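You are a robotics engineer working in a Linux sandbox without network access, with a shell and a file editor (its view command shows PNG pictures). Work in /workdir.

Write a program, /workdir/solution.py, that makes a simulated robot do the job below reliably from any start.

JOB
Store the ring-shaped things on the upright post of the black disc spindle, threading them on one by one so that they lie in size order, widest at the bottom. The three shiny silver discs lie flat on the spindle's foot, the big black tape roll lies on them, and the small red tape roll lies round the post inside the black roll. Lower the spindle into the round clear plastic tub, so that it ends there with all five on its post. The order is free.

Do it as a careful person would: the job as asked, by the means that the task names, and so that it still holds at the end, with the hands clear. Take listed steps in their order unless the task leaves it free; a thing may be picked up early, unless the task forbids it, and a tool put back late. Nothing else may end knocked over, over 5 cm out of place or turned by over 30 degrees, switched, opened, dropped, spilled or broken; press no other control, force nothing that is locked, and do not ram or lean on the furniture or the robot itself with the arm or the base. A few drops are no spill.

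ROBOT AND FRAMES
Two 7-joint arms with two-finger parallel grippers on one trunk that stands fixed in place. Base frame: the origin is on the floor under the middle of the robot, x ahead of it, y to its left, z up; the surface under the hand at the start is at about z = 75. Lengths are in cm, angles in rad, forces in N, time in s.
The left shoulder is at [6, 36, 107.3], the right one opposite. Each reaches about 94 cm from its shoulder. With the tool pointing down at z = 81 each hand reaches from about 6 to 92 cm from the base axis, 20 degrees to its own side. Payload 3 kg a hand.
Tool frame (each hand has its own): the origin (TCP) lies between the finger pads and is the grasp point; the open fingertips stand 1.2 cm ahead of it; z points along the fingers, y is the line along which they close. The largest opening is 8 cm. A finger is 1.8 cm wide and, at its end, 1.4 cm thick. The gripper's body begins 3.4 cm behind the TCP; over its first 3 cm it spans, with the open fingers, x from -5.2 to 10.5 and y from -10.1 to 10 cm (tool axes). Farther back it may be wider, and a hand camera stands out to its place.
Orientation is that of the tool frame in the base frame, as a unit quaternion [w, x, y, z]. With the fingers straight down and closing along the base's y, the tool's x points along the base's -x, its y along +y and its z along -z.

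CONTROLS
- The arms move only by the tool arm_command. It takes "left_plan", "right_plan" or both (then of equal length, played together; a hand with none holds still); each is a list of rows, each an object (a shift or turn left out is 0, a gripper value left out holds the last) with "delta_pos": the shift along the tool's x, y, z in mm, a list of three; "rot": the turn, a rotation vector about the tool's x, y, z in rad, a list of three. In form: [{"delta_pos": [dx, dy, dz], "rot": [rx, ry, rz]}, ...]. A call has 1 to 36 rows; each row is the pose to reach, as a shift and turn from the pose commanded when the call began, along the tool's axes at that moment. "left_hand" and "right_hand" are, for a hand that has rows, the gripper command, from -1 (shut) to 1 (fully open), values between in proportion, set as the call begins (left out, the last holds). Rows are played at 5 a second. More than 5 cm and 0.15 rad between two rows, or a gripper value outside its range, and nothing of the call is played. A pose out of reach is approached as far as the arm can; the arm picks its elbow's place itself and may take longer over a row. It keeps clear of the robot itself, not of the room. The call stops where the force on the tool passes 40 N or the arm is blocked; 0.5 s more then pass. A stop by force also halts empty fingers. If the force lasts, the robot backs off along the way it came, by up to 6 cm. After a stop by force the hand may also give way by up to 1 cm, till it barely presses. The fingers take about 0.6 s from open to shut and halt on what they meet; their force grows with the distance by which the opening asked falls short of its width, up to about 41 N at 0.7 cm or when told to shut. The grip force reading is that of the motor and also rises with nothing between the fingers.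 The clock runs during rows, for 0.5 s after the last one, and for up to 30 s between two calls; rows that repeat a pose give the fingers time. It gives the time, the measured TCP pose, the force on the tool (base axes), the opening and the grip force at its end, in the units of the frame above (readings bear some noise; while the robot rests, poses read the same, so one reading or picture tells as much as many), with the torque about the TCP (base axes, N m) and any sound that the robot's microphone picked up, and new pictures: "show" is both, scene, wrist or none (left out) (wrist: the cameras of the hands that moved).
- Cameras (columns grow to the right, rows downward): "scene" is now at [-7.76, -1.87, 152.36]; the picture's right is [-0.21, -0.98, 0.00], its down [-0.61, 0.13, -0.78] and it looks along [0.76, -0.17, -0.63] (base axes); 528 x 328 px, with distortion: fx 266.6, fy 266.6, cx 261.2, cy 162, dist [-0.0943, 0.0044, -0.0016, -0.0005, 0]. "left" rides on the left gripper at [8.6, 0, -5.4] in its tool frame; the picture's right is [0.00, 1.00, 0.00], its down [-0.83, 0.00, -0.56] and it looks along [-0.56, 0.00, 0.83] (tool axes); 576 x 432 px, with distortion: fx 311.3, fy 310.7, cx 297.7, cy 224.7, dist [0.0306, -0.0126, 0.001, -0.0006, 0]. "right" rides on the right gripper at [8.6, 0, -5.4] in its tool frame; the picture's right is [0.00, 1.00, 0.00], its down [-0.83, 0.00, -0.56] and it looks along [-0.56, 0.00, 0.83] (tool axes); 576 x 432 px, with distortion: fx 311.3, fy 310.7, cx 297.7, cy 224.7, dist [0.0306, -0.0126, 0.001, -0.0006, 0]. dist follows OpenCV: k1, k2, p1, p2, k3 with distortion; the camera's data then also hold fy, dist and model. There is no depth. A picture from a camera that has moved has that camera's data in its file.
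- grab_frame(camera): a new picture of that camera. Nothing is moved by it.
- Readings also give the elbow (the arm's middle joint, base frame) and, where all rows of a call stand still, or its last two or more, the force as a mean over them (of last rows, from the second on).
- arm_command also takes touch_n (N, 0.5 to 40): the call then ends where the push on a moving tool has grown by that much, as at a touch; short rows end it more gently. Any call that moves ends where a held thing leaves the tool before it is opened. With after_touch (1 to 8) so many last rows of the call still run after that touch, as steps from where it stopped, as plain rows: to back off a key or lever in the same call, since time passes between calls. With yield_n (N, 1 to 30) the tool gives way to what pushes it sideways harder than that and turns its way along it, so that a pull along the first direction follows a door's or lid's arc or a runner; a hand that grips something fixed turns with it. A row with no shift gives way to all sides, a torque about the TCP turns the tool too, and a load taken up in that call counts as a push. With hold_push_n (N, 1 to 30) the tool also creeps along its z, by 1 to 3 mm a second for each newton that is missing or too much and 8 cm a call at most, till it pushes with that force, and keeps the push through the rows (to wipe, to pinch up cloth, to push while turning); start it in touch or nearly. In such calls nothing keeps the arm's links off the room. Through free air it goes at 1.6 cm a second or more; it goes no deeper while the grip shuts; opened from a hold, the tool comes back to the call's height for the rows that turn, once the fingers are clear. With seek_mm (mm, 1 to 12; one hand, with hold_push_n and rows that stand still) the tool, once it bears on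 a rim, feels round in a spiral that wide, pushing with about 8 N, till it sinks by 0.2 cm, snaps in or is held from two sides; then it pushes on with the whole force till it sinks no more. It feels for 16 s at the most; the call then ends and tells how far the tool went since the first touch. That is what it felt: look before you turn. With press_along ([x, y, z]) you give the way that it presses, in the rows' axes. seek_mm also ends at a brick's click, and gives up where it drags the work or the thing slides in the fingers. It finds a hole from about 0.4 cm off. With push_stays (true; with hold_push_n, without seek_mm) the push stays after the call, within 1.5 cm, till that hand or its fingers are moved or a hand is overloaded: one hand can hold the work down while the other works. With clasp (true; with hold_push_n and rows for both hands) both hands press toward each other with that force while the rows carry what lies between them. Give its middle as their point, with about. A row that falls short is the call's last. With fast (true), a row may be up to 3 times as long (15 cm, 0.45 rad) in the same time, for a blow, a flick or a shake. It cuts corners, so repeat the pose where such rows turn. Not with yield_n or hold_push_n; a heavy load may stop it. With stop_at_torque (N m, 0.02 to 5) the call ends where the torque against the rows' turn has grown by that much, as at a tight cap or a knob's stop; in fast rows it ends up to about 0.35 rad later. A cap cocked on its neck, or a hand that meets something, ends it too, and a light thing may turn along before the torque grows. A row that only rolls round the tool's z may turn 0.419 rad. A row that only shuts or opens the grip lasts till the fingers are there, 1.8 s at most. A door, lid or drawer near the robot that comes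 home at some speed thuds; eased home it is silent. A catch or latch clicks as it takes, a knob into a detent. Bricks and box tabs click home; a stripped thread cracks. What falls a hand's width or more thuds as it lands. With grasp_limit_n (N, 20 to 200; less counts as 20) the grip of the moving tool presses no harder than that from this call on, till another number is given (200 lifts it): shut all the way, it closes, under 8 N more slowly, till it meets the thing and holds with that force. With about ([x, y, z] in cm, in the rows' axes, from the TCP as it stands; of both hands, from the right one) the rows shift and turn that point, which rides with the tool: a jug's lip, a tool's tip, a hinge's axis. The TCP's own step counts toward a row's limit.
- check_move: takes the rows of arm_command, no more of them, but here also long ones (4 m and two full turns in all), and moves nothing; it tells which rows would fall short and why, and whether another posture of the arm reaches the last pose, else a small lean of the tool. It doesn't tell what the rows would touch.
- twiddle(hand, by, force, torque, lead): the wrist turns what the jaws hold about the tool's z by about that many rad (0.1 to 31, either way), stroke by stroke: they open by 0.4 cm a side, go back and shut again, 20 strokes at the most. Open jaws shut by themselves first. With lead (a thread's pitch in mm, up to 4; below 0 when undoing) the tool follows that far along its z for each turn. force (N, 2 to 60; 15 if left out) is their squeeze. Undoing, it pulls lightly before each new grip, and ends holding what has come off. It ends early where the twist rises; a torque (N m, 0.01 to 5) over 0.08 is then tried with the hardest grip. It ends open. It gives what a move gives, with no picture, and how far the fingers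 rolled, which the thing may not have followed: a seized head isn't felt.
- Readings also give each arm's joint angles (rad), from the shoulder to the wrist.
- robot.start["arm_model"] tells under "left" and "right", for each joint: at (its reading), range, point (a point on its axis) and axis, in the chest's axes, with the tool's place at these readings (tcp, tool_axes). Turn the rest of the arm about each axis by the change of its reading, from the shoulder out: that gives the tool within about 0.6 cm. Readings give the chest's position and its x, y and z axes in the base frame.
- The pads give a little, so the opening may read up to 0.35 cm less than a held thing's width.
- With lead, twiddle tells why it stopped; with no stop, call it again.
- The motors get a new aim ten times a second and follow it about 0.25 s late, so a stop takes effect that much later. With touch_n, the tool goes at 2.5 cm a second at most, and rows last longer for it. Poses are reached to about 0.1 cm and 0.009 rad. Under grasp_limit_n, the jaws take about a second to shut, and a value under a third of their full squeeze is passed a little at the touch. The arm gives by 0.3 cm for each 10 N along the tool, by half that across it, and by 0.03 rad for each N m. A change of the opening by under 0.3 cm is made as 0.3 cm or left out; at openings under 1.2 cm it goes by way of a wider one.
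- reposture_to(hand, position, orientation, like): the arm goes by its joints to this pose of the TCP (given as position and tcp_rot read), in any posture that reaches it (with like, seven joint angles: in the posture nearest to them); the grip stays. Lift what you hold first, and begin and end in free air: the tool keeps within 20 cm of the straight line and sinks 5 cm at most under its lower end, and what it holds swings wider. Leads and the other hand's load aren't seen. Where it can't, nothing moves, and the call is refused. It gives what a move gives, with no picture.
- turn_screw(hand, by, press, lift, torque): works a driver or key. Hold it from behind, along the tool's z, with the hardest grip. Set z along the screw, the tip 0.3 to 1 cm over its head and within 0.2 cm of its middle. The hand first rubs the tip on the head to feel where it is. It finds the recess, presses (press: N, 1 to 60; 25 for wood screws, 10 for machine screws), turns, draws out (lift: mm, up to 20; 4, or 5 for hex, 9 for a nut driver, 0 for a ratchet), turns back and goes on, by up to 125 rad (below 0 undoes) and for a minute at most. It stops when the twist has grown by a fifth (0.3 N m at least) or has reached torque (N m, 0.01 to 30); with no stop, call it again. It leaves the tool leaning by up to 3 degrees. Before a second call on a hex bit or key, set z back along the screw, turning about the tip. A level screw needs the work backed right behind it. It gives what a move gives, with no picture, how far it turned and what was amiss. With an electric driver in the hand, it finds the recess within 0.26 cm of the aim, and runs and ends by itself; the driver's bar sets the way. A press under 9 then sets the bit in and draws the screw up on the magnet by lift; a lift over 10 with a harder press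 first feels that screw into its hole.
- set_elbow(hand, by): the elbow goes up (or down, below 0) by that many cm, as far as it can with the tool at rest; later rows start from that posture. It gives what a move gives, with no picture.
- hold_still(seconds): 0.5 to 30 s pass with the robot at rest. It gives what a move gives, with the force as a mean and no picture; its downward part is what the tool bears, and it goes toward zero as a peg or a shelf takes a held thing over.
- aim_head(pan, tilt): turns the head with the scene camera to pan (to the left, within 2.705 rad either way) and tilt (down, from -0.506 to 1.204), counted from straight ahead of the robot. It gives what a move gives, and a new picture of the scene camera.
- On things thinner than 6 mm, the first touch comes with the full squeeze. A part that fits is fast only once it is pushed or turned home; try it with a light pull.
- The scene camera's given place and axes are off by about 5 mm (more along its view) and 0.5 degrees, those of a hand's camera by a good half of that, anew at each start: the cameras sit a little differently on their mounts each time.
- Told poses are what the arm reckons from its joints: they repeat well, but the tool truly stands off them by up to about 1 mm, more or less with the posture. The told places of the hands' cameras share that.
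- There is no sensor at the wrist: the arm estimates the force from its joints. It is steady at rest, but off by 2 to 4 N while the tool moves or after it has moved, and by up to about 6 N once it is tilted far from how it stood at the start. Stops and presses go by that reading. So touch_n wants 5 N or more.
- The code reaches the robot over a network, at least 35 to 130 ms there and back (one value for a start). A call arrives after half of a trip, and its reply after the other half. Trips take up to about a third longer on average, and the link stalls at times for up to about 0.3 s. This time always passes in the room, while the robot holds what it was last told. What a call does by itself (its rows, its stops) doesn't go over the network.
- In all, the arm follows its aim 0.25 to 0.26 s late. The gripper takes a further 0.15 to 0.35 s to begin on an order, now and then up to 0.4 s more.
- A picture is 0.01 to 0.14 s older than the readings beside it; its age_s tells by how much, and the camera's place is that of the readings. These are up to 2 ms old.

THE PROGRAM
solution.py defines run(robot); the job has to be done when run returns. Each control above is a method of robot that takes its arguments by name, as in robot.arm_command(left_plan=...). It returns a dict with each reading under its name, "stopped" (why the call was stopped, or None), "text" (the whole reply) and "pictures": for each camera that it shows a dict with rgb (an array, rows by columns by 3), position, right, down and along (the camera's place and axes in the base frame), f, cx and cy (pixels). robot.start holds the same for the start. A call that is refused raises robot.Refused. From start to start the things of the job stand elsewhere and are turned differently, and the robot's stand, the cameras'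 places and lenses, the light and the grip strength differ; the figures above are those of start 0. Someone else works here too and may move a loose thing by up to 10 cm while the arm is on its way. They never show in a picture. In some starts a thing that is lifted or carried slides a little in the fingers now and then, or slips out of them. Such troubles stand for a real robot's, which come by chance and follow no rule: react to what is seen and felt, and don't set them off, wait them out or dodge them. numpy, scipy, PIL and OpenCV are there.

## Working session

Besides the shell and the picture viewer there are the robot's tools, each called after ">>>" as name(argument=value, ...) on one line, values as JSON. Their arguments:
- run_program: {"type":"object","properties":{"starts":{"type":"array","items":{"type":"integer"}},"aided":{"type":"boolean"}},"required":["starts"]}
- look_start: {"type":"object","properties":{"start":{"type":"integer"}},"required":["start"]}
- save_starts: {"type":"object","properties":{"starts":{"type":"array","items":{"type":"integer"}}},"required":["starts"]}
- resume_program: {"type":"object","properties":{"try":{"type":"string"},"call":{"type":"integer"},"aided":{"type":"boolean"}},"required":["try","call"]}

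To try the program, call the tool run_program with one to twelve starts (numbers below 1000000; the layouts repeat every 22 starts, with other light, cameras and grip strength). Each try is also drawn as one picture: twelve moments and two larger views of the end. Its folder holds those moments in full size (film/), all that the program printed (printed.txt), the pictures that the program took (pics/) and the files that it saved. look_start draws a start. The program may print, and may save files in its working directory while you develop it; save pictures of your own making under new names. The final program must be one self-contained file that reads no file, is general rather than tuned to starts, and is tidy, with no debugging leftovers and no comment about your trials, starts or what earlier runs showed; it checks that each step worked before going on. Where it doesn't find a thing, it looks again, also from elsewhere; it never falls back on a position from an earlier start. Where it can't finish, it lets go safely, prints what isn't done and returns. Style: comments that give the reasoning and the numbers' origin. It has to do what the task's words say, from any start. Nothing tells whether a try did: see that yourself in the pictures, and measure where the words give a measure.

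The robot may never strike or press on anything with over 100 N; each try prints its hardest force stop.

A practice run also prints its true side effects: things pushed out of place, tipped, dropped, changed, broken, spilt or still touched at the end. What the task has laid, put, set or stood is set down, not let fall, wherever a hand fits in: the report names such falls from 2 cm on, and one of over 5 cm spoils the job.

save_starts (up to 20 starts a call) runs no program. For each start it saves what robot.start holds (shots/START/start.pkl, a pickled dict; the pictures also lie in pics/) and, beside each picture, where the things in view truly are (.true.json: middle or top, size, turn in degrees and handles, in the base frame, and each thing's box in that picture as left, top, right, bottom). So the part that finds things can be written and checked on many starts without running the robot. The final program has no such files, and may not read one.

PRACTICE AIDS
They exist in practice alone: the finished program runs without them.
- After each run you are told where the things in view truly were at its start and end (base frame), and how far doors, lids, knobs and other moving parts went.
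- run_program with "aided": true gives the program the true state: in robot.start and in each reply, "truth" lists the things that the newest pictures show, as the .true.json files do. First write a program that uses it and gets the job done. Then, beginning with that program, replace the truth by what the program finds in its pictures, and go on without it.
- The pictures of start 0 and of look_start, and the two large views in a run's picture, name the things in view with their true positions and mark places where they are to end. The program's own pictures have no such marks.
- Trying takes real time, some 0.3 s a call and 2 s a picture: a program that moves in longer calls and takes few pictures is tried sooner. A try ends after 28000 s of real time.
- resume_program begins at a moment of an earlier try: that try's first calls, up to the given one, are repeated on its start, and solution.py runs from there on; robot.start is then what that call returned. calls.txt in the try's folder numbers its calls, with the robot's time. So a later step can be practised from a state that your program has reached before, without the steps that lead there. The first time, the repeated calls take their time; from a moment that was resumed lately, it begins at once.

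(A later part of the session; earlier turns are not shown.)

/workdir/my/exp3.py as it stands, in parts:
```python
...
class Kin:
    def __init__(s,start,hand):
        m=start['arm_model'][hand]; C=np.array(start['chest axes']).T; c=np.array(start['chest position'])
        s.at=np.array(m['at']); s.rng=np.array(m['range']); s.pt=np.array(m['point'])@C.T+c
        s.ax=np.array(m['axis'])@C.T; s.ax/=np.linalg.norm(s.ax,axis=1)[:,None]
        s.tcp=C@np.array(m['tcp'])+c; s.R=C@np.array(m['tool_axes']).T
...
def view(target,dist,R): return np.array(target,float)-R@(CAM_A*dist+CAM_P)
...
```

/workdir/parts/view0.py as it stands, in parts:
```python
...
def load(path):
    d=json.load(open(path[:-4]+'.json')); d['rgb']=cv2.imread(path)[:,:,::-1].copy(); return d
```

View /workdir/my/a.png

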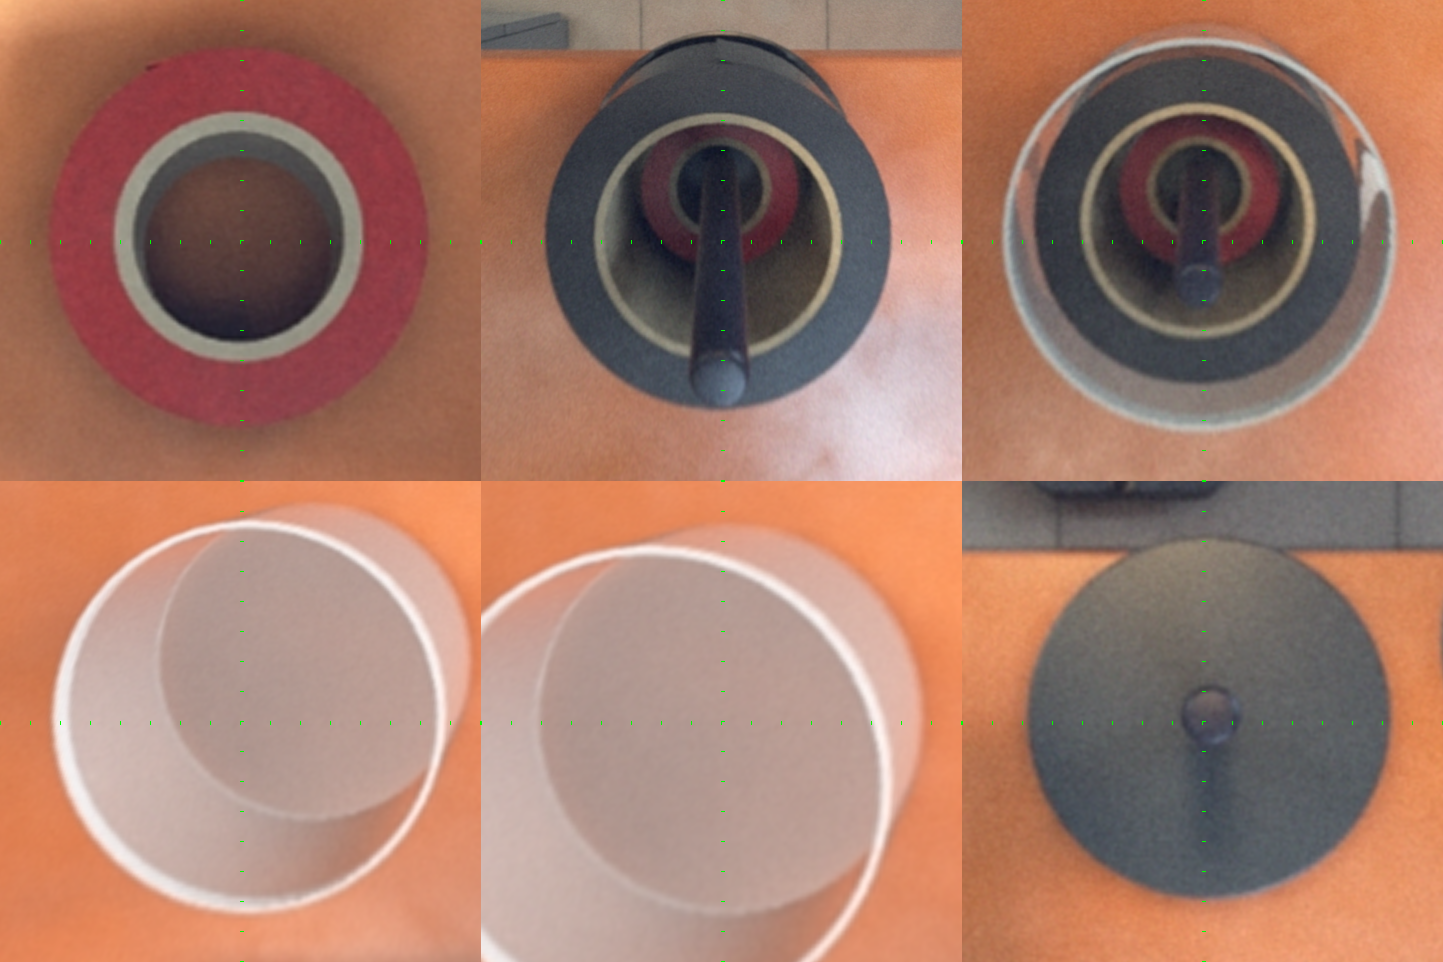

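```bash
cd /workdir; cat > parts/p1_head.py <<'E'
"""Thread three discs and two tape rolls onto a spindle, and lower the spindle into its tub.

A disc is wider than the jaws open and lies flat, so it is first slid a little over the desk's
edge and then taken by its rim, with the hand on its side. That hand reaches 10 cm below the disc,
so it can follow the disc down the post only beside the desk: the spindle is brought to the edge.
No finger fits between the two rolls, so the red one is set down first and the black one round it.

Lengths are in cm and in the base frame unless a comment says otherwise.
"""
from collections import namedtuple

import cv2
import numpy as np
from scipy.optimize import least_squares
from scipy.spatial.transform import Rotation

HANDS = ("left", "right")
SIDE = {"left": 1.0, "right": -1.0}
OTHER = {"left": "right", "right": "left"}
UP = np.array([0.0, 0.0, 1.0])
DOWN = np.diag([-1.0, 1.0, -1.0])  # tool axes with the fingers straight down
DESK_Z = 75.0

# Sizes of the things, as measured in close pictures flattened onto their top faces.
RADIUS = {"disc": 6.0, "spindle": 6.05, "red": 3.1, "black": 5.75, "tub": 6.5}
HEIGHT = {"disc": 0.12, "spindle": 11.0, "red": 1.9, "black": 4.8, "tub": 7.3}
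FOOT_HEIGHT = 0.6
POST_RADIUS = 0.65
TUB_FLOOR = 0.35


class Setback(Exception):
    """A step did not work; the job goes on from a fresh look at the desk."""


def turn(axis, degrees):
    """Rotation matrix about a base axis ('x', 'y', 'z') or about a unit vector."""
    axis = np.eye(3)["xyz".index(axis)] if isinstance(axis, str) else axis
    return Rotation.from_rotvec(axis * np.radians(degrees)).as_matrix()


def at_height(point, z):
    return np.array([point[0], point[1], z], float)


def apart(a, b):
    """Distance of two points as seen from above."""
    return float(np.hypot(a[0] - b[0], a[1] - b[1]))


E
cat > parts/p2_vision.py <<'E'
# --------------------------------------------------------------------------------------------
# Seeing. Every thing is a set of coaxial circles of known size. The discs mirror the room and
# the desk glares, so things are found by these outlines; colour only tells them apart.
# --------------------------------------------------------------------------------------------

# A ring is the outline of an upright wall from height low to high above the thing's underside.
# tint is the direction in RGB in which its inside differs from its outside (None: any).
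Ring = namedtuple("Ring", "radius low high tint")
Sight = namedtuple("Sight", "place score")
PALER, DARKER, GREYER = (0.0, 0.6, 0.8), (-0.8, -0.5, -0.3), (-0.6, 0.0, 0.8)
CARDBOARD = (0.4, 0.9, 0.2)
RINGS = {
    "disc": [Ring(6.0, 0.0, 0.12, None), Ring(1.9, 0.12, 0.12, None), Ring(0.75, 0.06, 0.06, None)],
    "spindle": [Ring(6.03, 0.05, 0.55, None)],
    "red": [Ring(3.1, 0.0, 1.9, None), Ring(2.05, 1.9, 1.9, CARDBOARD)],
    "black": [Ring(5.75, 0.0, 4.8, DARKER), Ring(4.1, 4.8, 4.8, CARDBOARD)],
    "tub": [Ring(6.5, 7.05, 7.25, PALER), Ring(6.35, 0.1, 0.1, GREYER)],
}
EDGE_STEP = 2.5  # grey levels per pixel; weaker slopes are grain or shading


class View:
    """A hand camera's picture. fix is the camera's offset from its told pose, in its own axes."""

    def __init__(self, picture, fix, opening):
        self.image = cv2.GaussianBlur(np.asarray(picture["rgb"], np.float32), (0, 0), 0.8)
        self.focal = np.array([picture["f"], picture.get("fy", picture["f"])], float)
        self.centre = np.array([picture["cx"], picture["cy"]], float)
        self.dist = np.array(picture.get("dist", np.zeros(5)), float)
        axes = np.column_stack([picture["right"], picture["down"], picture["along"]])
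        self.told = np.array(picture["position"], float), Rotation.from_matrix(axes).as_matrix()
        self.correct(fix)
        self.free = self._beside_fingers(opening)

    def correct(self, fix):
        position, axes = self.told
        self.position = position + axes @ fix[:3]
        self.axes = axes @ Rotation.from_rotvec(fix[3:]).as_matrix()

    def _beside_fingers(self, opening):
        """Mask of the pixels that the hand's own fingers leave free (outline in tool axes)."""
        mask = np.ones(self.image.shape[:2], np.uint8)
        position, axes = self.told
        pad = [(0.0, 1.2), (1.5, 1.2), (0.0, -0.7), (1.5, -0.7)]
        shank = [(0.6, -0.7), (1.5, -0.7), (1.2, -3.4), (2.6, -2.2), (2.6, -3.4)]
        for side in (-1, 1):
            for part in (pad, shank):
                corners = np.array([[x, side * (opening / 2 + y), z] for x in (-1, 1) for y, z in part])
                pixels = self.project(position + (corners - CAMERA_PLACE) @ CAMERA_AXES @ axes.T)
                cv2.fillConvexPoly(mask, cv2.convexHull(pixels.astype(np.int32)), 0)
        return cv2.erode(mask, np.ones((9, 9), np.uint8), borderValue=0).astype(np.float32)

    def project(self, points):
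        local = (points - self.position) @ self.axes
        depth = np.maximum(local[..., 2], 1e-3)
        x, y = np.clip(local[..., 0] / depth, -2, 2), np.clip(local[..., 1] / depth, -2, 2)
        k1, k2, p1, p2, k3 = self.dist
        r2 = np.minimum(x * x + y * y, 2.0)  # the lens model holds only inside the picture
        gain = 1 + r2 * (k1 + r2 * (k2 + r2 * k3))
        bent = [x * gain + 2 * p1 * x * y + p2 * (r2 + 2 * x * x),
                y * gain + p1 * (r2 + 2 * y * y) + 2 * p2 * x * y]
        return np.stack(bent, -1) * self.focal + self.centre

    @staticmethod
    def _sample(image, pixels):
        grid = pixels.reshape(pixels.shape[0], -1, 2).astype(np.float32)
        return cv2.remap(image, grid, None, cv2.INTER_LINEAR).reshape(pixels.shape[:-1] + image.shape[2:])

    def colour(self, pixels):
        return self._sample(self.image, pixels)

    def shows(self, pixels):
        return self._sample(self.free, pixels) > 0.99

    def flatten(self, xs, ys, z):
        """The picture redrawn on a grid in the level plane z, and where it is valid."""
        x, y = np.meshgrid(xs, ys, indexing="ij")
        pixels = self.project(np.stack([x, y, np.full_like(x, z)], -1))
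        return self.colour(pixels), self.shows(pixels)

    def ring_colour(self, place, radius, height):
        """Median colour on a level circle; NaN where none of it is in view."""
        pixels = self.project(place + radius * spokes(36) + height * UP)
        seen = self.shows(pixels)
        return np.median(self.colour(pixels)[seen], 0) if seen.any() else np.full(3, np.nan)


def spokes(count):
    angle = np.arange(count) * 2 * np.pi / count
    return np.stack([np.cos(angle), np.sin(angle), np.zeros(count)], -1)


def warmth(colour):
    """About 0.35 on the orange desk, under 0.15 on the floor and on grey things."""
    return (colour[..., 0] - colour[..., 2]) / (colour.sum(-1) + 20)


def outline(view, kind, place):
    """Points of the outline relative to place, with tangent, outward direction, tint, ring number."""
    toward = at_height(view.position - place, 0)
    parts = []
    for number, ring in enumerate(RINGS[kind]):
        out = spokes(int(24 + 12 * ring.radius))
        # A wall that faces the camera stands out by its lower edge, a hidden one by its upper edge.
        height = np.where(out @ toward > ring.radius, ring.low, ring.high)
        parts.append((ring.radius * out + np.outer(height, UP), np.cross(UP, out), out,
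                      np.tile(ring.tint or (0, 0, 0), (len(out), 1)), np.full(len(out), number)))
    if kind == "spindle" and np.linalg.norm(toward) > 5:  # the post's two flanks show from the side
        flank = np.cross(UP, toward) / np.linalg.norm(toward)
        out = np.repeat([flank, -flank], 16, 0)
        height = np.tile(np.linspace(2.0, 10.7, 16), 2)
        parts.append((POST_RADIUS * out + np.outer(height, UP), np.tile(UP, (32, 1)), out,
                      np.tile(DARKER, (32, 1)), np.full(32, 1)))
    return [np.concatenate(column) for column in zip(*parts)]


Edges = namedtuple("Edges", "points pixels normals ring seen found")


def find_edges(view, kind, place, window):
    """For each outline point, the best edge within window pixels across the outline."""
    points, tangent, out, tint, ring = outline(view, kind, place)
    pixels = view.project(place + points)
    along = view.project(place + points + 0.01 * tangent) - pixels
    normals = along[:, ::-1] * [1, -1] / (np.linalg.norm(along, axis=1, keepdims=True) + 1e-12)
    outward = view.project(place + points + 0.01 * out) - pixels
    normals *= np.where((normals * outward).sum(1) < 0, -1, 1)[:, None]
    steps = np.arange(-window - 1, window + 1.01, 0.5)
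    profile = view.colour(pixels[:, None] + steps[None, :, None] * normals[:, None])
    fall, steps = profile[:, :-2] - profile[:, 2:], steps[1:-1]
    slope = np.where(tint.any(1)[:, None], (fall * tint[:, None]).sum(2), np.linalg.norm(fall, axis=2))
    middle = slope[:, 1:-1]
    peak = (middle >= slope[:, :-2]) & (middle > slope[:, 2:]) & (middle > EDGE_STEP)
    merit = peak * np.sqrt(np.abs(middle)) * np.exp(-(steps[1:-1] / window) ** 2)
    best, rows = merit.argmax(1) + 1, np.arange(len(points))
    before, top, after = slope[rows, best - 1], slope[rows, best], slope[rows, best + 1]
    shift = steps[best] + np.clip(0.25 * (after - before) / (2 * top - before - after + 1e-6), -0.25, 0.25)
    seen = view.shows(pixels + window * normals) & view.shows(pixels - window * normals)
    return Edges(points, pixels + shift[:, None] * normals, normals, ring, seen, seen & peak.any(1))


def misfit(view, edges, place):
    """How many pixels each found edge lies off the outline of the thing at place."""
    return ((view.project(place + edges.points) - edges.pixels) * edges.normals).sum(1)


def fit(view, kind, place, free_height=False):
    """Pull a guessed place onto the picture's edges. Gives it and each ring's share that fits."""
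    place, axes = np.array(place, float), np.eye(3)[:3 if free_height else 2]
    per_cm = view.focal[0] / np.linalg.norm(view.position - place)
    for window in (max(3.0, round(0.5 * per_cm)), max(2.5, round(0.25 * per_cm)), 2.5, 2.0):
        edges = find_edges(view, kind, place, window)
        for _ in range(5):
            error = misfit(view, edges, place)
            slopes = np.stack([misfit(view, edges, place + 0.01 * a) - error for a in axes], 1) / 0.01
            weight = edges.found / (1 + (error / (0.3 * window)) ** 2)
            normal = slopes.T @ (slopes * weight[:, None]) + np.eye(len(axes))
            place -= np.linalg.solve(normal, slopes.T @ (weight * error)) @ axes
    good = edges.found & (np.abs(misfit(view, edges, place)) < max(1.0, 0.08 * per_cm))
    # A ring of which less than 60 % is in view cannot earn a full share.
    shares = [good[on].sum() / max(edges.seen[on].sum(), 0.6 * on.sum())
              for on in (edges.ring == n for n in np.unique(edges.ring))]
    return place, shares


def is_red(colour):
    """Red tape has at least as much blue as green; the orange desk has about half."""
    return colour[0] > 1.2 * colour[1] and colour[2] > 0.8 * colour[1]


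def post_shows(view, place):
    """Whether it is dark all along where the post of a spindle at place would be."""
    pixels = view.project(place + np.outer(np.linspace(3.0, 9.5, 14), UP))
    colours = view.colour(pixels)[view.shows(pixels)]
    return len(colours) > 4 and np.mean(colours[:, 0] < 0.62 * np.percentile(view.image[::8, ::8, 0], 85)) > 0.75


def likeness(view, kind, place, shares):
    """0 to 1: how surely the thing at place is of this kind."""
    if kind == "disc":
        grey = warmth(view.ring_colour(place, 1.35, 0.1)) < 0.15 and warmth(view.ring_colour(place, 4.0, 0.1)) < 0.2
        return grey * min(shares[0], 0.2 + max(shares[1:])) * (0.8 + 0.2 * min(shares[1:]))
    if kind == "spindle":
        grey = warmth(view.ring_colour(place, 4.8, 0.6)) < 0.15
        return (grey and post_shows(view, place)) * (0.7 * shares[0] + 0.3 * shares[-1])
    if kind == "red":
        return is_red(view.ring_colour(place, 2.6, 1.9)) * np.mean(shares)
    if kind == "black":
        tape, core = view.ring_colour(place, 4.9, 4.8), view.ring_colour(place, 3.92, 4.8)
        return (warmth(tape) < 0.15 and core[0] > tape[0] + 15) * (0.3 * shares[0] + 0.7 * shares[1])
    return 0.8 * shares[0] + 0.2 * shares[1]


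def ring_votes(view, ring, xs, ys, z):
    """For each grid point, the share of a ring about it that lies on edges running along it."""
    cell = xs[1] - xs[0]
    flat, valid = view.flatten(xs, ys, z + ring.high)
    flat = cv2.GaussianBlur(flat, (0, 0), 0.8)
    valid = cv2.erode(valid.astype(np.uint8), np.ones((5, 5), np.uint8))
    gx, gy = np.gradient(flat, axis=(0, 1))
    span = np.arange(-int(ring.radius / cell) - 3, int(ring.radius / cell) + 4) * cell
    kx, ky = np.meshgrid(span, span, indexing="ij")
    band = np.exp(-0.5 * ((np.hypot(kx, ky) - ring.radius) / (0.6 * cell)) ** 2)
    angle = np.arctan2(ky, kx)
    if ring.tint is None:  # doubled angles make an edge count whichever side is brighter
        power = (gx * gx + gy * gy).sum(2) + (1.5 * EDGE_STEP) ** 2
        fields, angle = [(gx * gx - gy * gy).sum(2) / power, 2 * (gx * gy).sum(2) / power], 2 * angle
    else:
        gx, gy = -gx @ np.float32(ring.tint), -gy @ np.float32(ring.tint)
        fields = [g / np.sqrt(gx * gx + gy * gy + (1.5 * EDGE_STEP) ** 2) for g in (gx, gy)]
    kernels = [(band * wave / band.sum()).astype(np.float32) for wave in (np.cos(angle), np.sin(angle))]
    return sum(cv2.filter2D(f * valid, -1, k, borderType=cv2.BORDER_CONSTANT) for f, k in zip(fields, kernels))


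def find(view, kind, near, reach, free_height=False, least=0.55):
    """The things of a kind that stand at near's height within reach of it, the surest first."""
    span = np.arange(-reach - 7.5, reach + 7.5, 0.2)
    xs, ys = near[0] + span, near[1] + span
    votes = np.mean([ring_votes(view, ring, xs, ys, near[2]) for ring in RINGS[kind]], 0)
    votes[np.hypot(*np.meshgrid(span, span)) > reach] = 0
    peaks = np.argwhere((votes == cv2.dilate(votes, np.ones((9, 9)))) & (votes > 0.13))
    sights = []
    for i, j in sorted(peaks, key=lambda ij: -votes[ij[0], ij[1]])[:10]:
        place, shares = fit(view, kind, [xs[i], ys[j], near[2]], free_height)
        sights.append(Sight(place, likeness(view, kind, place, shares)))
    return distinct([s for s in sights if s.score >= least])


def distinct(sights):
    kept = []
    for sight in sorted(sights, key=lambda s: -s.score):
        if all(apart(sight.place, other.place) > 2.5 for other in kept):
            kept.append(sight)
    return kept


E
python3 - <<'E'
s=open('parts/p1_head.py').read()
s=s.replace('''DESK_Z = 75.0
''','''DESK_Z = 75.0
# A hand's camera in its tool frame: its place, and its right, down and viewing axes as columns.
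CAMERA_PLACE = np.array([8.6, 0.0, -5.4])
CAMERA_AXES = np.array([[0.0, 1.0, 0.0], [-0.827, 0.0, -0.562], [-0.562, 0.0, 0.827]]).T
CAMERA_SLANT = 34.2  # degrees between its view and the fingers
''')
open('parts/p1_head.py','w').write(s)
E
cat > tv.py <<'E'
import sys,pickle,json,time,glob
exec(open('parts/p1_head.py').read()+open('parts/p2_vision.py').read())
NM={'disc':'blank disc','spindle':'disc spindle','red':'insulating tape','black':'duct tape','tub':'clear disc tub'}
sc={k:[] for k in NM}; t0=time.time()
for d in sorted(glob.glob('shots/*'),key=lambda s:int(s[6:])):
    st=pickle.load(open(d+'/start.pkl','rb'))
    for h in HANDS:
        T=json.load(open(f'{d}/pics/000_{h}.true.json'))['things']
        v=View(st['pictures'][h],np.zeros(6),8)
        for k in NM:
            tr=[at_height(t['centre'],75) for t in T if t['name']==NM[k]]
            ss=find(v,k,np.array([65,v.position[1],75]),45,least=0.4)
            for s in ss:
                e=min(apart(s.place,t) for t in tr)
                if e>2: print('FALSE',d,h,k,s.place.round(1),round(s.score,2))
            for t in tr:
                vis=v.shows(v.project(t+outline(v,k,t)[0])).mean()
                m=[s for s in ss if apart(s.place,t)<2]
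                if vis>0.8 and apart(t,[65,v.position[1]])<43:
                    sc[k].append(m[0].score if m else 0)
                    if sc[k][-1]<0.65: print('weak',d,h,k,t,round(sc[k][-1],2),np.round(fit(v,k,t)[1],2))
for k in sc: print(k,len(sc[k]),np.percentile(sc[k],[0,10,50]).round(2))
print(time.time()-t0)
E
python3 tv.py
```

```text
FALSE shots/0 left disc [67.4  9.6 75. ] 0.5
FALSE shots/0 left disc [86.7 35.4 75. ] 0.46
FALSE shots/0 left spindle [ 70.8 -11.2  75. ] 0.47
FALSE shots/0 left spindle [53.6 29.7 75. ] 0.41
FALSE shots/0 left red [99.6 20.4 75. ] 0.51
weak shots/0 left red [70.3 37.4 75. ] 0.42 [1. 1.]
FALSE shots/0 left black [102.3  15.3  75. ] 0.49
FALSE shots/0 left black [92.7 14.9 75. ] 0.41
FALSE shots/0 right disc [67.6 10.6 75. ] 0.62
FALSE shots/1 left disc [62.7  9.6 75. ] 0.52
FALSE shots/1 left disc [99.6 20.6 75. ] 0.46
FALSE shots/1 left spindle [50.5 29.  75. ] 0.5
FALSE shots/1 left spindle [62.5 -7.4 75. ] 0.42
FALSE shots/1 left red [95.5 20.5 75. ] 0.45
FALSE shots/1 right disc [62.4 10.1 75. ] 0.55
FALSE shots/1 right spindle [49.1  8.6 75. ] 0.41
FALSE shots/1 right red [62.3 -7.1 75. ] 0.45
FALSE shots/1 right black [73.1 -9.6 75. ] 0.4
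FALSE shots/1 right tub [64.2 -6.1 75. ] 0.42
weak shots/1 right tub [ 50.8 -25.8  75. ] 0.56 [0.56 0.29]
FALSE shots/2 left disc [73.   4.6 75. ] 0.56
FALSE shots/2 left disc [95.8 24.5 75. ] 0.43
FALSE shots/2 left disc [97.5 35.9 75. ] 0.42
FALSE shots/2 left disc [109.3  15.6  75. ] 0.41
weak shots/2 left red [78.3 43.1 75. ] 0 [0.98 0.75]
FALSE shots/2 right disc [73.1  5.8 75. ] 0.78
FALSE shots/2 right spindle [59.8  4.3 75. ] 0.51
FALSE shots/2 right red [90.5 -5.4 75. ] 0.59
FALSE shots/3 left disc [106.2  -0.2  75. ] 0.47
FALSE shots/3 left disc [89.9 26.  75. ] 0.45
FALSE shots/3 left disc [67.4  0.3 75. ] 0.43
FALSE shots/3 left disc [89.9 19.7 75. ] 0.42
weak shots/3 left disc [54.5 -1.  75. ] 0 [0.36 1.   1.  ]
weak shots/3 left disc [ 53.2 -15.2  75. ] 0.41 [0.39 1.   1.  ]
FALSE shots/3 left spindle [ 71.  -21.7  75. ] 0.5
FALSE shots/3 left spindle [88.1 23.9 75. ] 0.43
FALSE shots/3 left spindle [ 68.4 -18.1  75. ] 0.43
FALSE shots/3 left red [100.7  10.8  75. ] 0.47
FALSE shots/3 left tub [107.8   1.3  75. ] 0.42
FALSE shots/3 right disc [67.2  0.1 75. ] 0.76
FALSE shots/3 right disc [ 96.8 -15.8  75. ] 0.55
FALSE shots/3 right disc [ 97.1 -12.8  75. ] 0.42
FALSE shots/3 right spindle [ 71. -18.  75.] 0.44
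FALSE shots/3 right spindle [ 68.4 -18.6  75. ] 0.44
weak shots/3 right tub [ 54.9 -35.9  75. ] 0.5 [0.53 0.44]
FALSE shots/4 left disc [67.3 -0.2 75. ] 0.53
FALSE shots/4 left disc [89.3 19.2 75. ] 0.5
FALSE shots/4 left disc [92.3 23.7 75. ] 0.44
weak shots/4 left disc [62.5 15.3 75. ] 0 [0.05 1.   1.  ]
weak shots/4 left disc [54.5 -1.  75. ] 0.52 [0.46 0.98 1.  ]
FALSE shots/4 left spindle [54.2 -0.8 75. ] 0.48
FALSE shots/4 left spindle [ 67.3 -17.3  75. ] 0.43
FALSE shots/4 left red [109.5  19.   75. ] 0.51
FALSE shots/4 left red [99.1 10.8 75. ] 0.5
FALSE shots/4 left tub [107.7   0.8  75. ] 0.47
FALSE shots/4 right disc [ 97. -16.  75.] 0.46
FALSE shots/4 right spindle [54.1 -1.7 75. ] 0.51
FALSE shots/4 right spindle [ 69.7 -15.7  75. ] 0.41
FALSE shots/4 right black [109.4 -23.7  75. ] 0.43
FALSE shots/4 right black [109.5 -32.5  75. ] 0.42
FALSE shots/5 left disc [62.7  5.3 75. ] 0.55
FALSE shots/5 left disc [100.7   5.2  75. ] 0.47
FALSE shots/5 left disc [88.2 25.  75. ] 0.42
FALSE shots/5 left spindle [ 62.7 -11.7  75. ] 0.48
FALSE shots/5 left spindle [49.8 30.  75. ] 0.44
FALSE shots/5 left spindle [48.  11.8 75. ] 0.44
FALSE shots/5 left red [95.3 16.  75. ] 0.46
FALSE shots/5 left black [102.7   3.   75. ] 0.6
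FALSE shots/5 left black [89.1 10.5 75. ] 0.42
FALSE shots/5 left tub [103.7   6.7  75. ] 0.4
FALSE shots/5 right disc [62.6  5.1 75. ] 0.53
FALSE shots/5 right disc [92.7 -9.2 75. ] 0.47
FALSE shots/5 right disc [108.3 -26.3  75. ] 0.46
FALSE shots/5 right spindle [47.1 -3.5 75. ] 0.44
FALSE shots/5 right black [105.5 -27.2  75. ] 0.44
FALSE shots/6 left disc [93.2 37.3 75. ] 0.56
FALSE shots/6 left disc [80.9 -6.2 75. ] 0.5
FALSE shots/6 left disc [67.7  9.4 75. ] 0.45
FALSE shots/6 left spindle [54.4 -7.4 75. ] 0.53
FALSE shots/6 left spindle [67.6 -7.7 75. ] 0.41
FALSE shots/6 left spindle [88.1 35.5 75. ] 0.4
FALSE shots/6 left red [100.4  20.6  75. ] 0.54
FALSE shots/6 right disc [97.8 -5.1 75. ] 0.41
FALSE shots/6 right disc [67.7 10.5 75. ] 0.41
FALSE shots/6 right spindle [53.3 11.4 75. ] 0.46
FALSE shots/6 right spindle [54.4 -6.9 75. ] 0.44
weak shots/6 right tub [ 56.  -33.5  75. ] 0.53 [0.57 0.4 ]
FALSE shots/7 left disc [93.9 26.1 75. ] 0.54
FALSE shots/7 left disc [72.5 -0.1 75. ] 0.49
FALSE shots/7 left disc [98.7 27.6 75. ] 0.48
FALSE shots/7 left disc [90.7 26.1 75. ] 0.46
FALSE shots/7 left spindle [ 72.5 -17.1  75. ] 0.49
FALSE shots/7 left red [105.5  10.8  75. ] 0.55
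FALSE shots/7 left red [76.5 -8.8 75. ] 0.42
FALSE shots/7 left black [98.7  5.6 75. ] 0.45
FALSE shots/7 right disc [73.   0.5 75. ] 0.79
FALSE shots/7 right disc [104.  -15.4  75. ] 0.52
FALSE shots/7 right disc [104.2 -12.5  75. ] 0.51
FALSE shots/7 right disc [ 86.3 -20.4  75. ] 0.42
FALSE shots/7 right disc [ 84.4 -35.   75. ] 0.4
weak shots/7 right disc [58.7 -1.8 75. ] 0.63 [0.67 0.72 1.  ]
FALSE shots/7 right spindle [ 72.8 -16.8  75. ] 0.45
FALSE shots/7 right red [81.  10.2 75. ] 0.47
FALSE shots/8 left red [83.1 23.8 75. ] 0.5
FALSE shots/8 left red [104.7  16.   75. ] 0.5
FALSE shots/8 right disc [72.6  5.1 75. ] 0.41
FALSE shots/8 right spindle [ 73.  -14.3  75. ] 0.42
FALSE shots/8 right spindle [ 57.5 -15.3  75. ] 0.41
FALSE shots/9 left disc [67.1  4.7 75. ] 0.58
FALSE shots/9 left disc [92.8 29.3 75. ] 0.42
FALSE shots/9 left spindle [ 69.5 -16.9  75. ] 0.51
FALSE shots/9 left spindle [ 67.8 -13.8  75. ] 0.45
FALSE shots/9 left spindle [54.   3.9 75. ] 0.44
FALSE shots/9 left spindle [ 53.9 -12.   75. ] 0.41
FALSE shots/9 left red [97.1 12.2 75. ] 0.45
FALSE shots/9 right disc [67.6  4.5 75. ] 0.5
FALSE shots/9 right disc [ 98. -10.  75.] 0.42
FALSE shots/9 right spindle [ 68.4 -13.8  75. ] 0.45
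FALSE shots/9 right red [75.9  8.7 75. ] 0.5
FALSE shots/9 right red [75.8 14.3 75. ] 0.48
weak shots/9 right tub [ 60.2 -29.1  75. ] 0.49 [0.51 0.41]
FALSE shots/10 left disc [72.9  4.5 75. ] 0.49
FALSE shots/10 left disc [98.7 28.9 75. ] 0.42
FALSE shots/10 left spindle [ 72.8 -12.7  75. ] 0.51
FALSE shots/10 left red [105.8  15.4  75. ] 0.54
FALSE shots/10 right disc [72.4  5.  75. ] 0.68
FALSE shots/10 right disc [102.  -10.8  75. ] 0.4
FALSE shots/10 right red [78.3 -4.5 75. ] 0.44
FALSE shots/11 left disc [72.5 -0.9 75. ] 0.55
FALSE shots/11 left disc [93.8 22.3 75. ] 0.48
FALSE shots/11 left spindle [60.2 16.4 75. ] 0.65
FALSE shots/11 left red [105.1  10.2  75. ] 0.59
FALSE shots/11 left red [76.5 -9.1 75. ] 0.42
FALSE shots/11 right disc [72.6 -0.2 75. ] 0.69
FALSE shots/11 right disc [102.9 -14.8  75. ] 0.54
FALSE shots/11 right spindle [ 77.6 -15.9  75. ] 0.42
weak shots/11 right tub [ 65.2 -39.1  75. ] 0.56 [0.58 0.5 ]
FALSE shots/12 left disc [62.5  4.9 75. ] 0.59
FALSE shots/12 left disc [ 92.2 -10.4  75. ] 0.52
FALSE shots/12 left disc [103.7   4.7  75. ] 0.49
FALSE shots/12 left disc [83.5 27.8 75. ] 0.46
FALSE shots/12 left disc [99.3 15.7 75. ] 0.45
FALSE shots/12 left spindle [83.3 28.9 75. ] 0.47
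FALSE shots/12 left red [95.3 15.8 75. ] 0.5
FALSE shots/12 left black [109.    8.2  75. ] 0.41
FALSE shots/12 right spindle [ 48.8 -12.5  75. ] 0.47
FALSE shots/12 right black [104.2 -17.1  75. ] 0.51
FALSE shots/12 right black [104.4 -36.8  75. ] 0.46
FALSE shots/12 right black [104.3 -27.   75. ] 0.43
FALSE shots/13 left disc [72.9 -0.1 75. ] 0.52
FALSE shots/13 left disc [94.4 30.4 75. ] 0.45
FALSE shots/13 left spindle [ 76.6 -21.2  75. ] 0.48
FALSE shots/13 left red [107.   10.6  75. ] 0.61
FALSE shots/13 left red [81.3 10.7 75. ] 0.49
weak shots/13 left red [75.2 35.6 75. ] 0 [1.   0.62]
FALSE shots/13 left black [98.1  5.5 75. ] 0.42
FALSE shots/13 right disc [72.7  0.4 75. ] 0.72
FALSE shots/13 right disc [103.2 -15.2  75. ] 0.4
FALSE shots/13 right spindle [ 72.7 -16.7  75. ] 0.41
FALSE shots/13 right red [80.9 10.  75. ] 0.53
FALSE shots/14 left disc [67.8  4.8 75. ] 0.56
FALSE shots/14 left disc [89.4 34.2 75. ] 0.45
FALSE shots/14 left disc [104.8  15.6  75. ] 0.44
FALSE shots/14 left spindle [ 67.7 -12.3  75. ] 0.46
FALSE shots/14 left spindle [54.6 32.  75. ] 0.45
FALSE shots/14 left spindle [54.6  4.1 75. ] 0.41
FALSE shots/14 left red [71.8 -5.5 75. ] 0.53
FALSE shots/14 left red [83.  11.8 75. ] 0.48
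FALSE shots/14 left red [101.2  15.6  75. ] 0.45
FALSE shots/14 right disc [67.5  5.4 75. ] 0.62
FALSE shots/14 right disc [97.7 -7.  75. ] 0.45
weak shots/14 right tub [ 56.  -31.3  75. ] 0.46 [0.51 0.3 ]
FALSE shots/15 left disc [107.8  17.3  75. ] 0.52
FALSE shots/15 left disc [67.7 10.4 75. ] 0.52
FALSE shots/15 left disc [90.2 33.4 75. ] 0.47
FALSE shots/15 left spindle [68.1 -6.4 75. ] 0.47
FALSE shots/15 left spindle [70.7 -9.7 75. ] 0.45
weak shots/15 left red [68.2 29.9 75. ] 0 [1. 1.]
FALSE shots/15 right disc [67.  10.3 75. ] 0.66
FALSE shots/15 right disc [96.6 -6.9 75. ] 0.46
FALSE shots/15 right disc [ 77.8 -25.1  75. ] 0.42
FALSE shots/15 right disc [96.6 -4.2 75. ] 0.41
FALSE shots/15 right red [67.1 -7.2 75. ] 0.55
FALSE shots/15 right black [108.9 -13.1  75. ] 0.43
weak shots/15 right tub [ 61.5 -25.6  75. ] 0.49 [0.53 0.37]
FALSE shots/16 left disc [67.6  5.2 75. ] 0.57
FALSE shots/16 left disc [105.9   5.4  75. ] 0.54
FALSE shots/16 left disc [93.4 24.9 75. ] 0.49
FALSE shots/16 left disc [107.7  12.   75. ] 0.49
FALSE shots/16 left disc [90.3 25.  75. ] 0.48
FALSE shots/16 left spindle [ 70.2 -15.1  75. ] 0.46
FALSE shots/16 left spindle [56.4 24.5 75. ] 0.43
FALSE shots/16 left spindle [ 67.6 -11.8  75. ] 0.41
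FALSE shots/16 left red [82.7 12.2 75. ] 0.55
FALSE shots/16 left red [100.9  16.3  75. ] 0.5
weak shots/16 left red [71.1 27.2 75. ] 0 [1.   0.98]
FALSE shots/16 left black [94.1 10.4 75. ] 0.42
FALSE shots/16 right disc [67.8  5.4 75. ] 0.54
FALSE shots/16 right disc [ 77.6 -12.1  75. ] 0.46
FALSE shots/16 right disc [98.1 -8.9 75. ] 0.45
FALSE shots/16 right disc [ 67.7 -12.   75. ] 0.41
FALSE shots/16 right disc [ 96.9 -13.   75. ] 0.4
FALSE shots/16 right spindle [ 67.7 -11.9  75. ] 0.43
FALSE shots/16 right red [ 66.9 -12.3  75. ] 0.46
FALSE shots/16 right red [ 83.8 -21.   75. ] 0.44
weak shots/16 right black [ 67.5 -12.   75. ] 0 [0.82 1.  ]
weak shots/16 right tub [ 54.8 -35.7  75. ] 0.53 [0.51 0.58]
FALSE shots/17 left disc [73.2  4.8 75. ] 0.59
FALSE shots/17 left disc [92.6 30.5 75. ] 0.54
FALSE shots/17 left disc [94.7 35.6 75. ] 0.52
FALSE shots/17 left spindle [60.1 31.9 75. ] 0.49
FALSE shots/17 left red [105.9  15.8  75. ] 0.48
FALSE shots/17 left black [88.2 31.5 75. ] 0.47
FALSE shots/17 left black [98.7 10.4 75. ] 0.41
FALSE shots/17 right disc [72.8  5.3 75. ] 0.48
FALSE shots/17 right red [ 72.3 -12.6  75. ] 0.43
FALSE shots/18 left disc [67.5  9.7 75. ] 0.64
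FALSE shots/18 left disc [105.2   9.9  75. ] 0.52
FALSE shots/18 left spindle [67.5 -7.3 75. ] 0.43
FALSE shots/18 left red [76.4 20.6 75. ] 0.47
weak shots/18 left red [69.5 50.6 75. ] 0.43 [1. 1.]
FALSE shots/18 left black [93.7 14.9 75. ] 0.42
FALSE shots/18 left tub [108.3  11.   75. ] 0.48
FALSE shots/18 right disc [67.6 10.3 75. ] 0.72
FALSE shots/18 right disc [97.1 -5.7 75. ] 0.54
FALSE shots/18 right disc [77.4 -4.8 75. ] 0.43
FALSE shots/18 right disc [67.5 -6.8 75. ] 0.4
FALSE shots/18 right spindle [67.6 -6.9 75. ] 0.53
FALSE shots/18 right spindle [54.4 -7.2 75. ] 0.51
FALSE shots/18 right spindle [52.9  6.7 75. ] 0.47
FALSE shots/18 right red [66.5 -7.1 75. ] 0.49
FALSE shots/18 right red [83.9 -1.8 75. ] 0.48
weak shots/18 right tub [ 62.3 -22.6  75. ] 0.49 [0.52 0.42]
FALSE shots/19 left disc [103.3  15.1  75. ] 0.47
FALSE shots/19 left disc [87.6 30.6 75. ] 0.44
FALSE shots/19 left spindle [ 67.  -12.5  75. ] 0.47
FALSE shots/19 left red [99.7 15.5 75. ] 0.51
FALSE shots/19 left red [76.1 15.4 75. ] 0.47
FALSE shots/19 left tub [107.4   5.5  75. ] 0.4
FALSE shots/19 right disc [ 96.4 -10.8  75. ] 0.41
FALSE shots/19 right red [95.4  4.2 75. ] 0.58
FALSE shots/19 right black [108.4 -36.5  75. ] 0.45
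FALSE shots/19 right black [ 78.4 -34.6  75. ] 0.45
FALSE shots/20 left disc [62.2 -0.7 75. ] 0.49
FALSE shots/20 left disc [83.2 28.5 75. ] 0.43
FALSE shots/20 left disc [98.9 10.1 75. ] 0.41
FALSE shots/20 left spindle [ 65.  -21.8  75. ] 0.56
FALSE shots/20 left spindle [47.2 -0.9 75. ] 0.45
FALSE shots/20 left spindle [ 62.  -17.8  75. ] 0.45
FALSE shots/20 left spindle [48.1 23.5 75. ] 0.44
FALSE shots/20 left red [94.7 10.2 75. ] 0.52
FALSE shots/20 right disc [62.   0.4 75. ] 0.67
FALSE shots/20 right spindle [47.1 -1.  75. ] 0.46
FALSE shots/20 right black [104.  -22.5  75. ] 0.43
FALSE shots/20 right black [104.4 -31.3  75. ] 0.41
FALSE shots/21 left disc [62.7  4.6 75. ] 0.6
FALSE shots/21 left disc [91.3 -9.5 75. ] 0.53
FALSE shots/21 left disc [ 91.3 -12.   75. ] 0.51
FALSE shots/21 left disc [99.3 15.3 75. ] 0.41
FALSE shots/21 left spindle [83.5 28.6 75. ] 0.53
FALSE shots/21 left red [96.1 15.1 75. ] 0.55
FALSE shots/21 right disc [107.9 -35.6  75. ] 0.48
FALSE shots/21 right disc [92.5 -8.9 75. ] 0.42
FALSE shots/21 right red [ 71.6 -26.2  75. ] 0.52
FALSE shots/21 right red [ 71.4 -38.1  75. ] 0.49
FALSE shots/21 right black [105.3 -47.4  75. ] 0.47
FALSE shots/22 left disc [67.4 10.  75. ] 0.51
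FALSE shots/22 left disc [105.5   9.9  75. ] 0.4
FALSE shots/22 left red [110.   29.2  75. ] 0.5
FALSE shots/22 left red [100.2  20.7  75. ] 0.5
FALSE shots/22 left tub [108.3  11.2  75. ] 0.43
FALSE shots/22 right disc [67.8 10.7 75. ] 0.41
FALSE shots/22 right disc [98.  -2.3 75. ] 0.4
FALSE shots/22 right spindle [54.4 -7.  75. ] 0.64
weak shots/22 right tub [ 60.8 -29.2  75. ] 0.44 [0.42 0.34]
FALSE shots/23 left disc [62.6  9.8 75. ] 0.59
FALSE shots/23 left disc [79.9 36.  75. ] 0.4
FALSE shots/23 left spindle [82.9 33.5 75. ] 0.49
FALSE shots/23 left spindle [62.6 -7.3 75. ] 0.43
FALSE shots/23 left spindle [50.6 28.8 75. ] 0.41
FALSE shots/23 left red [92.2 16.9 75. ] 0.52
FALSE shots/23 left red [71.8 20.9 75. ] 0.47
FALSE shots/23 left red [95.4 20.8 75. ] 0.47
FALSE shots/23 left red [61.9 -6.3 75. ] 0.41
FALSE shots/23 left black [108.9  13.5  75. ] 0.45
FALSE shots/23 left tub [104.1  11.3  75. ] 0.46
FALSE shots/23 right disc [91.4 -5.5 75. ] 0.54
FALSE shots/23 right disc [62.3 10.4 75. ] 0.47
FALSE shots/23 right disc [106.9 -20.8  75. ] 0.42
FALSE shots/23 right spindle [49.  -7.1 75. ] 0.59
FALSE shots/23 right spindle [49.  9. 75.] 0.47
FALSE shots/23 right red [62.1 -7.  75. ] 0.43
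FALSE shots/23 right black [104.  -22.6  75. ] 0.44
FALSE shots/23 right black [104.1 -31.2  75. ] 0.44
FALSE shots/23 right black [104.  -41.1  75. ] 0.43
FALSE shots/23 right black [104. -13.  75.] 0.42
FALSE shots/24 left disc [72.4  5.3 75. ] 0.45
FALSE shots/24 left disc [97.9 29.1 75. ] 0.43
weak shots/24 left disc [59.  25.7 75. ] 0.5 [0.51 1.   1.  ]
weak shots/24 left disc [59.5  4.  75. ] 0.44 [0.43 0.98 1.  ]
FALSE shots/24 left spindle [93.7 28.9 75. ] 0.42
FALSE shots/24 left red [104.4  16.4  75. ] 0.46
FALSE shots/24 right disc [72.6  5.2 75. ] 0.77
FALSE shots/24 right disc [102.4  -9.3  75. ] 0.6
FALSE shots/24 right disc [ 82.6 -12.4  75. ] 0.44
FALSE shots/24 right spindle [ 58.7 -37.3  75. ] 0.52
FALSE shots/24 right spindle [ 71.  -20.2  75. ] 0.43
FALSE shots/24 right spindle [ 74.1 -21.   75. ] 0.41
FALSE shots/24 right red [80.9 14.8 75. ] 0.62
FALSE shots/24 right red [70.9 -5.  75. ] 0.49
FALSE shots/24 right black [110.4 -17.6  75. ] 0.46
FALSE shots/24 right tub [75.5 -0.6 75. ] 0.41
FALSE shots/25 left disc [93.5 23.6 75. ] 0.44
FALSE shots/25 left disc [104.4   9.8  75. ] 0.42
FALSE shots/25 left disc [88.6 28.5 75. ] 0.41
FALSE shots/25 left spindle [58.7 25.8 75. ] 0.5
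FALSE shots/25 left spindle [54.2 -1.5 75. ] 0.48
FALSE shots/25 left spindle [88.6 23.4 75. ] 0.46
FALSE shots/25 left red [100.7  10.1  75. ] 0.55
FALSE shots/25 right disc [67.2 -0.3 75. ] 0.45
FALSE shots/25 right spindle [ 72.3 -17.2  75. ] 0.47
FALSE shots/25 right red [75.   9.4 75. ] 0.51
FALSE shots/25 right black [80.1  8.2 75. ] 0.42
disc 93 [0.   0.76 1.  ]
spindle 48 [0.66 0.85 0.97]
red 26 [0. 0. 1.]
black 42 [0.   0.91 0.95]
tub 23 [0.44 0.49 0.88]
133.7815647125244
```

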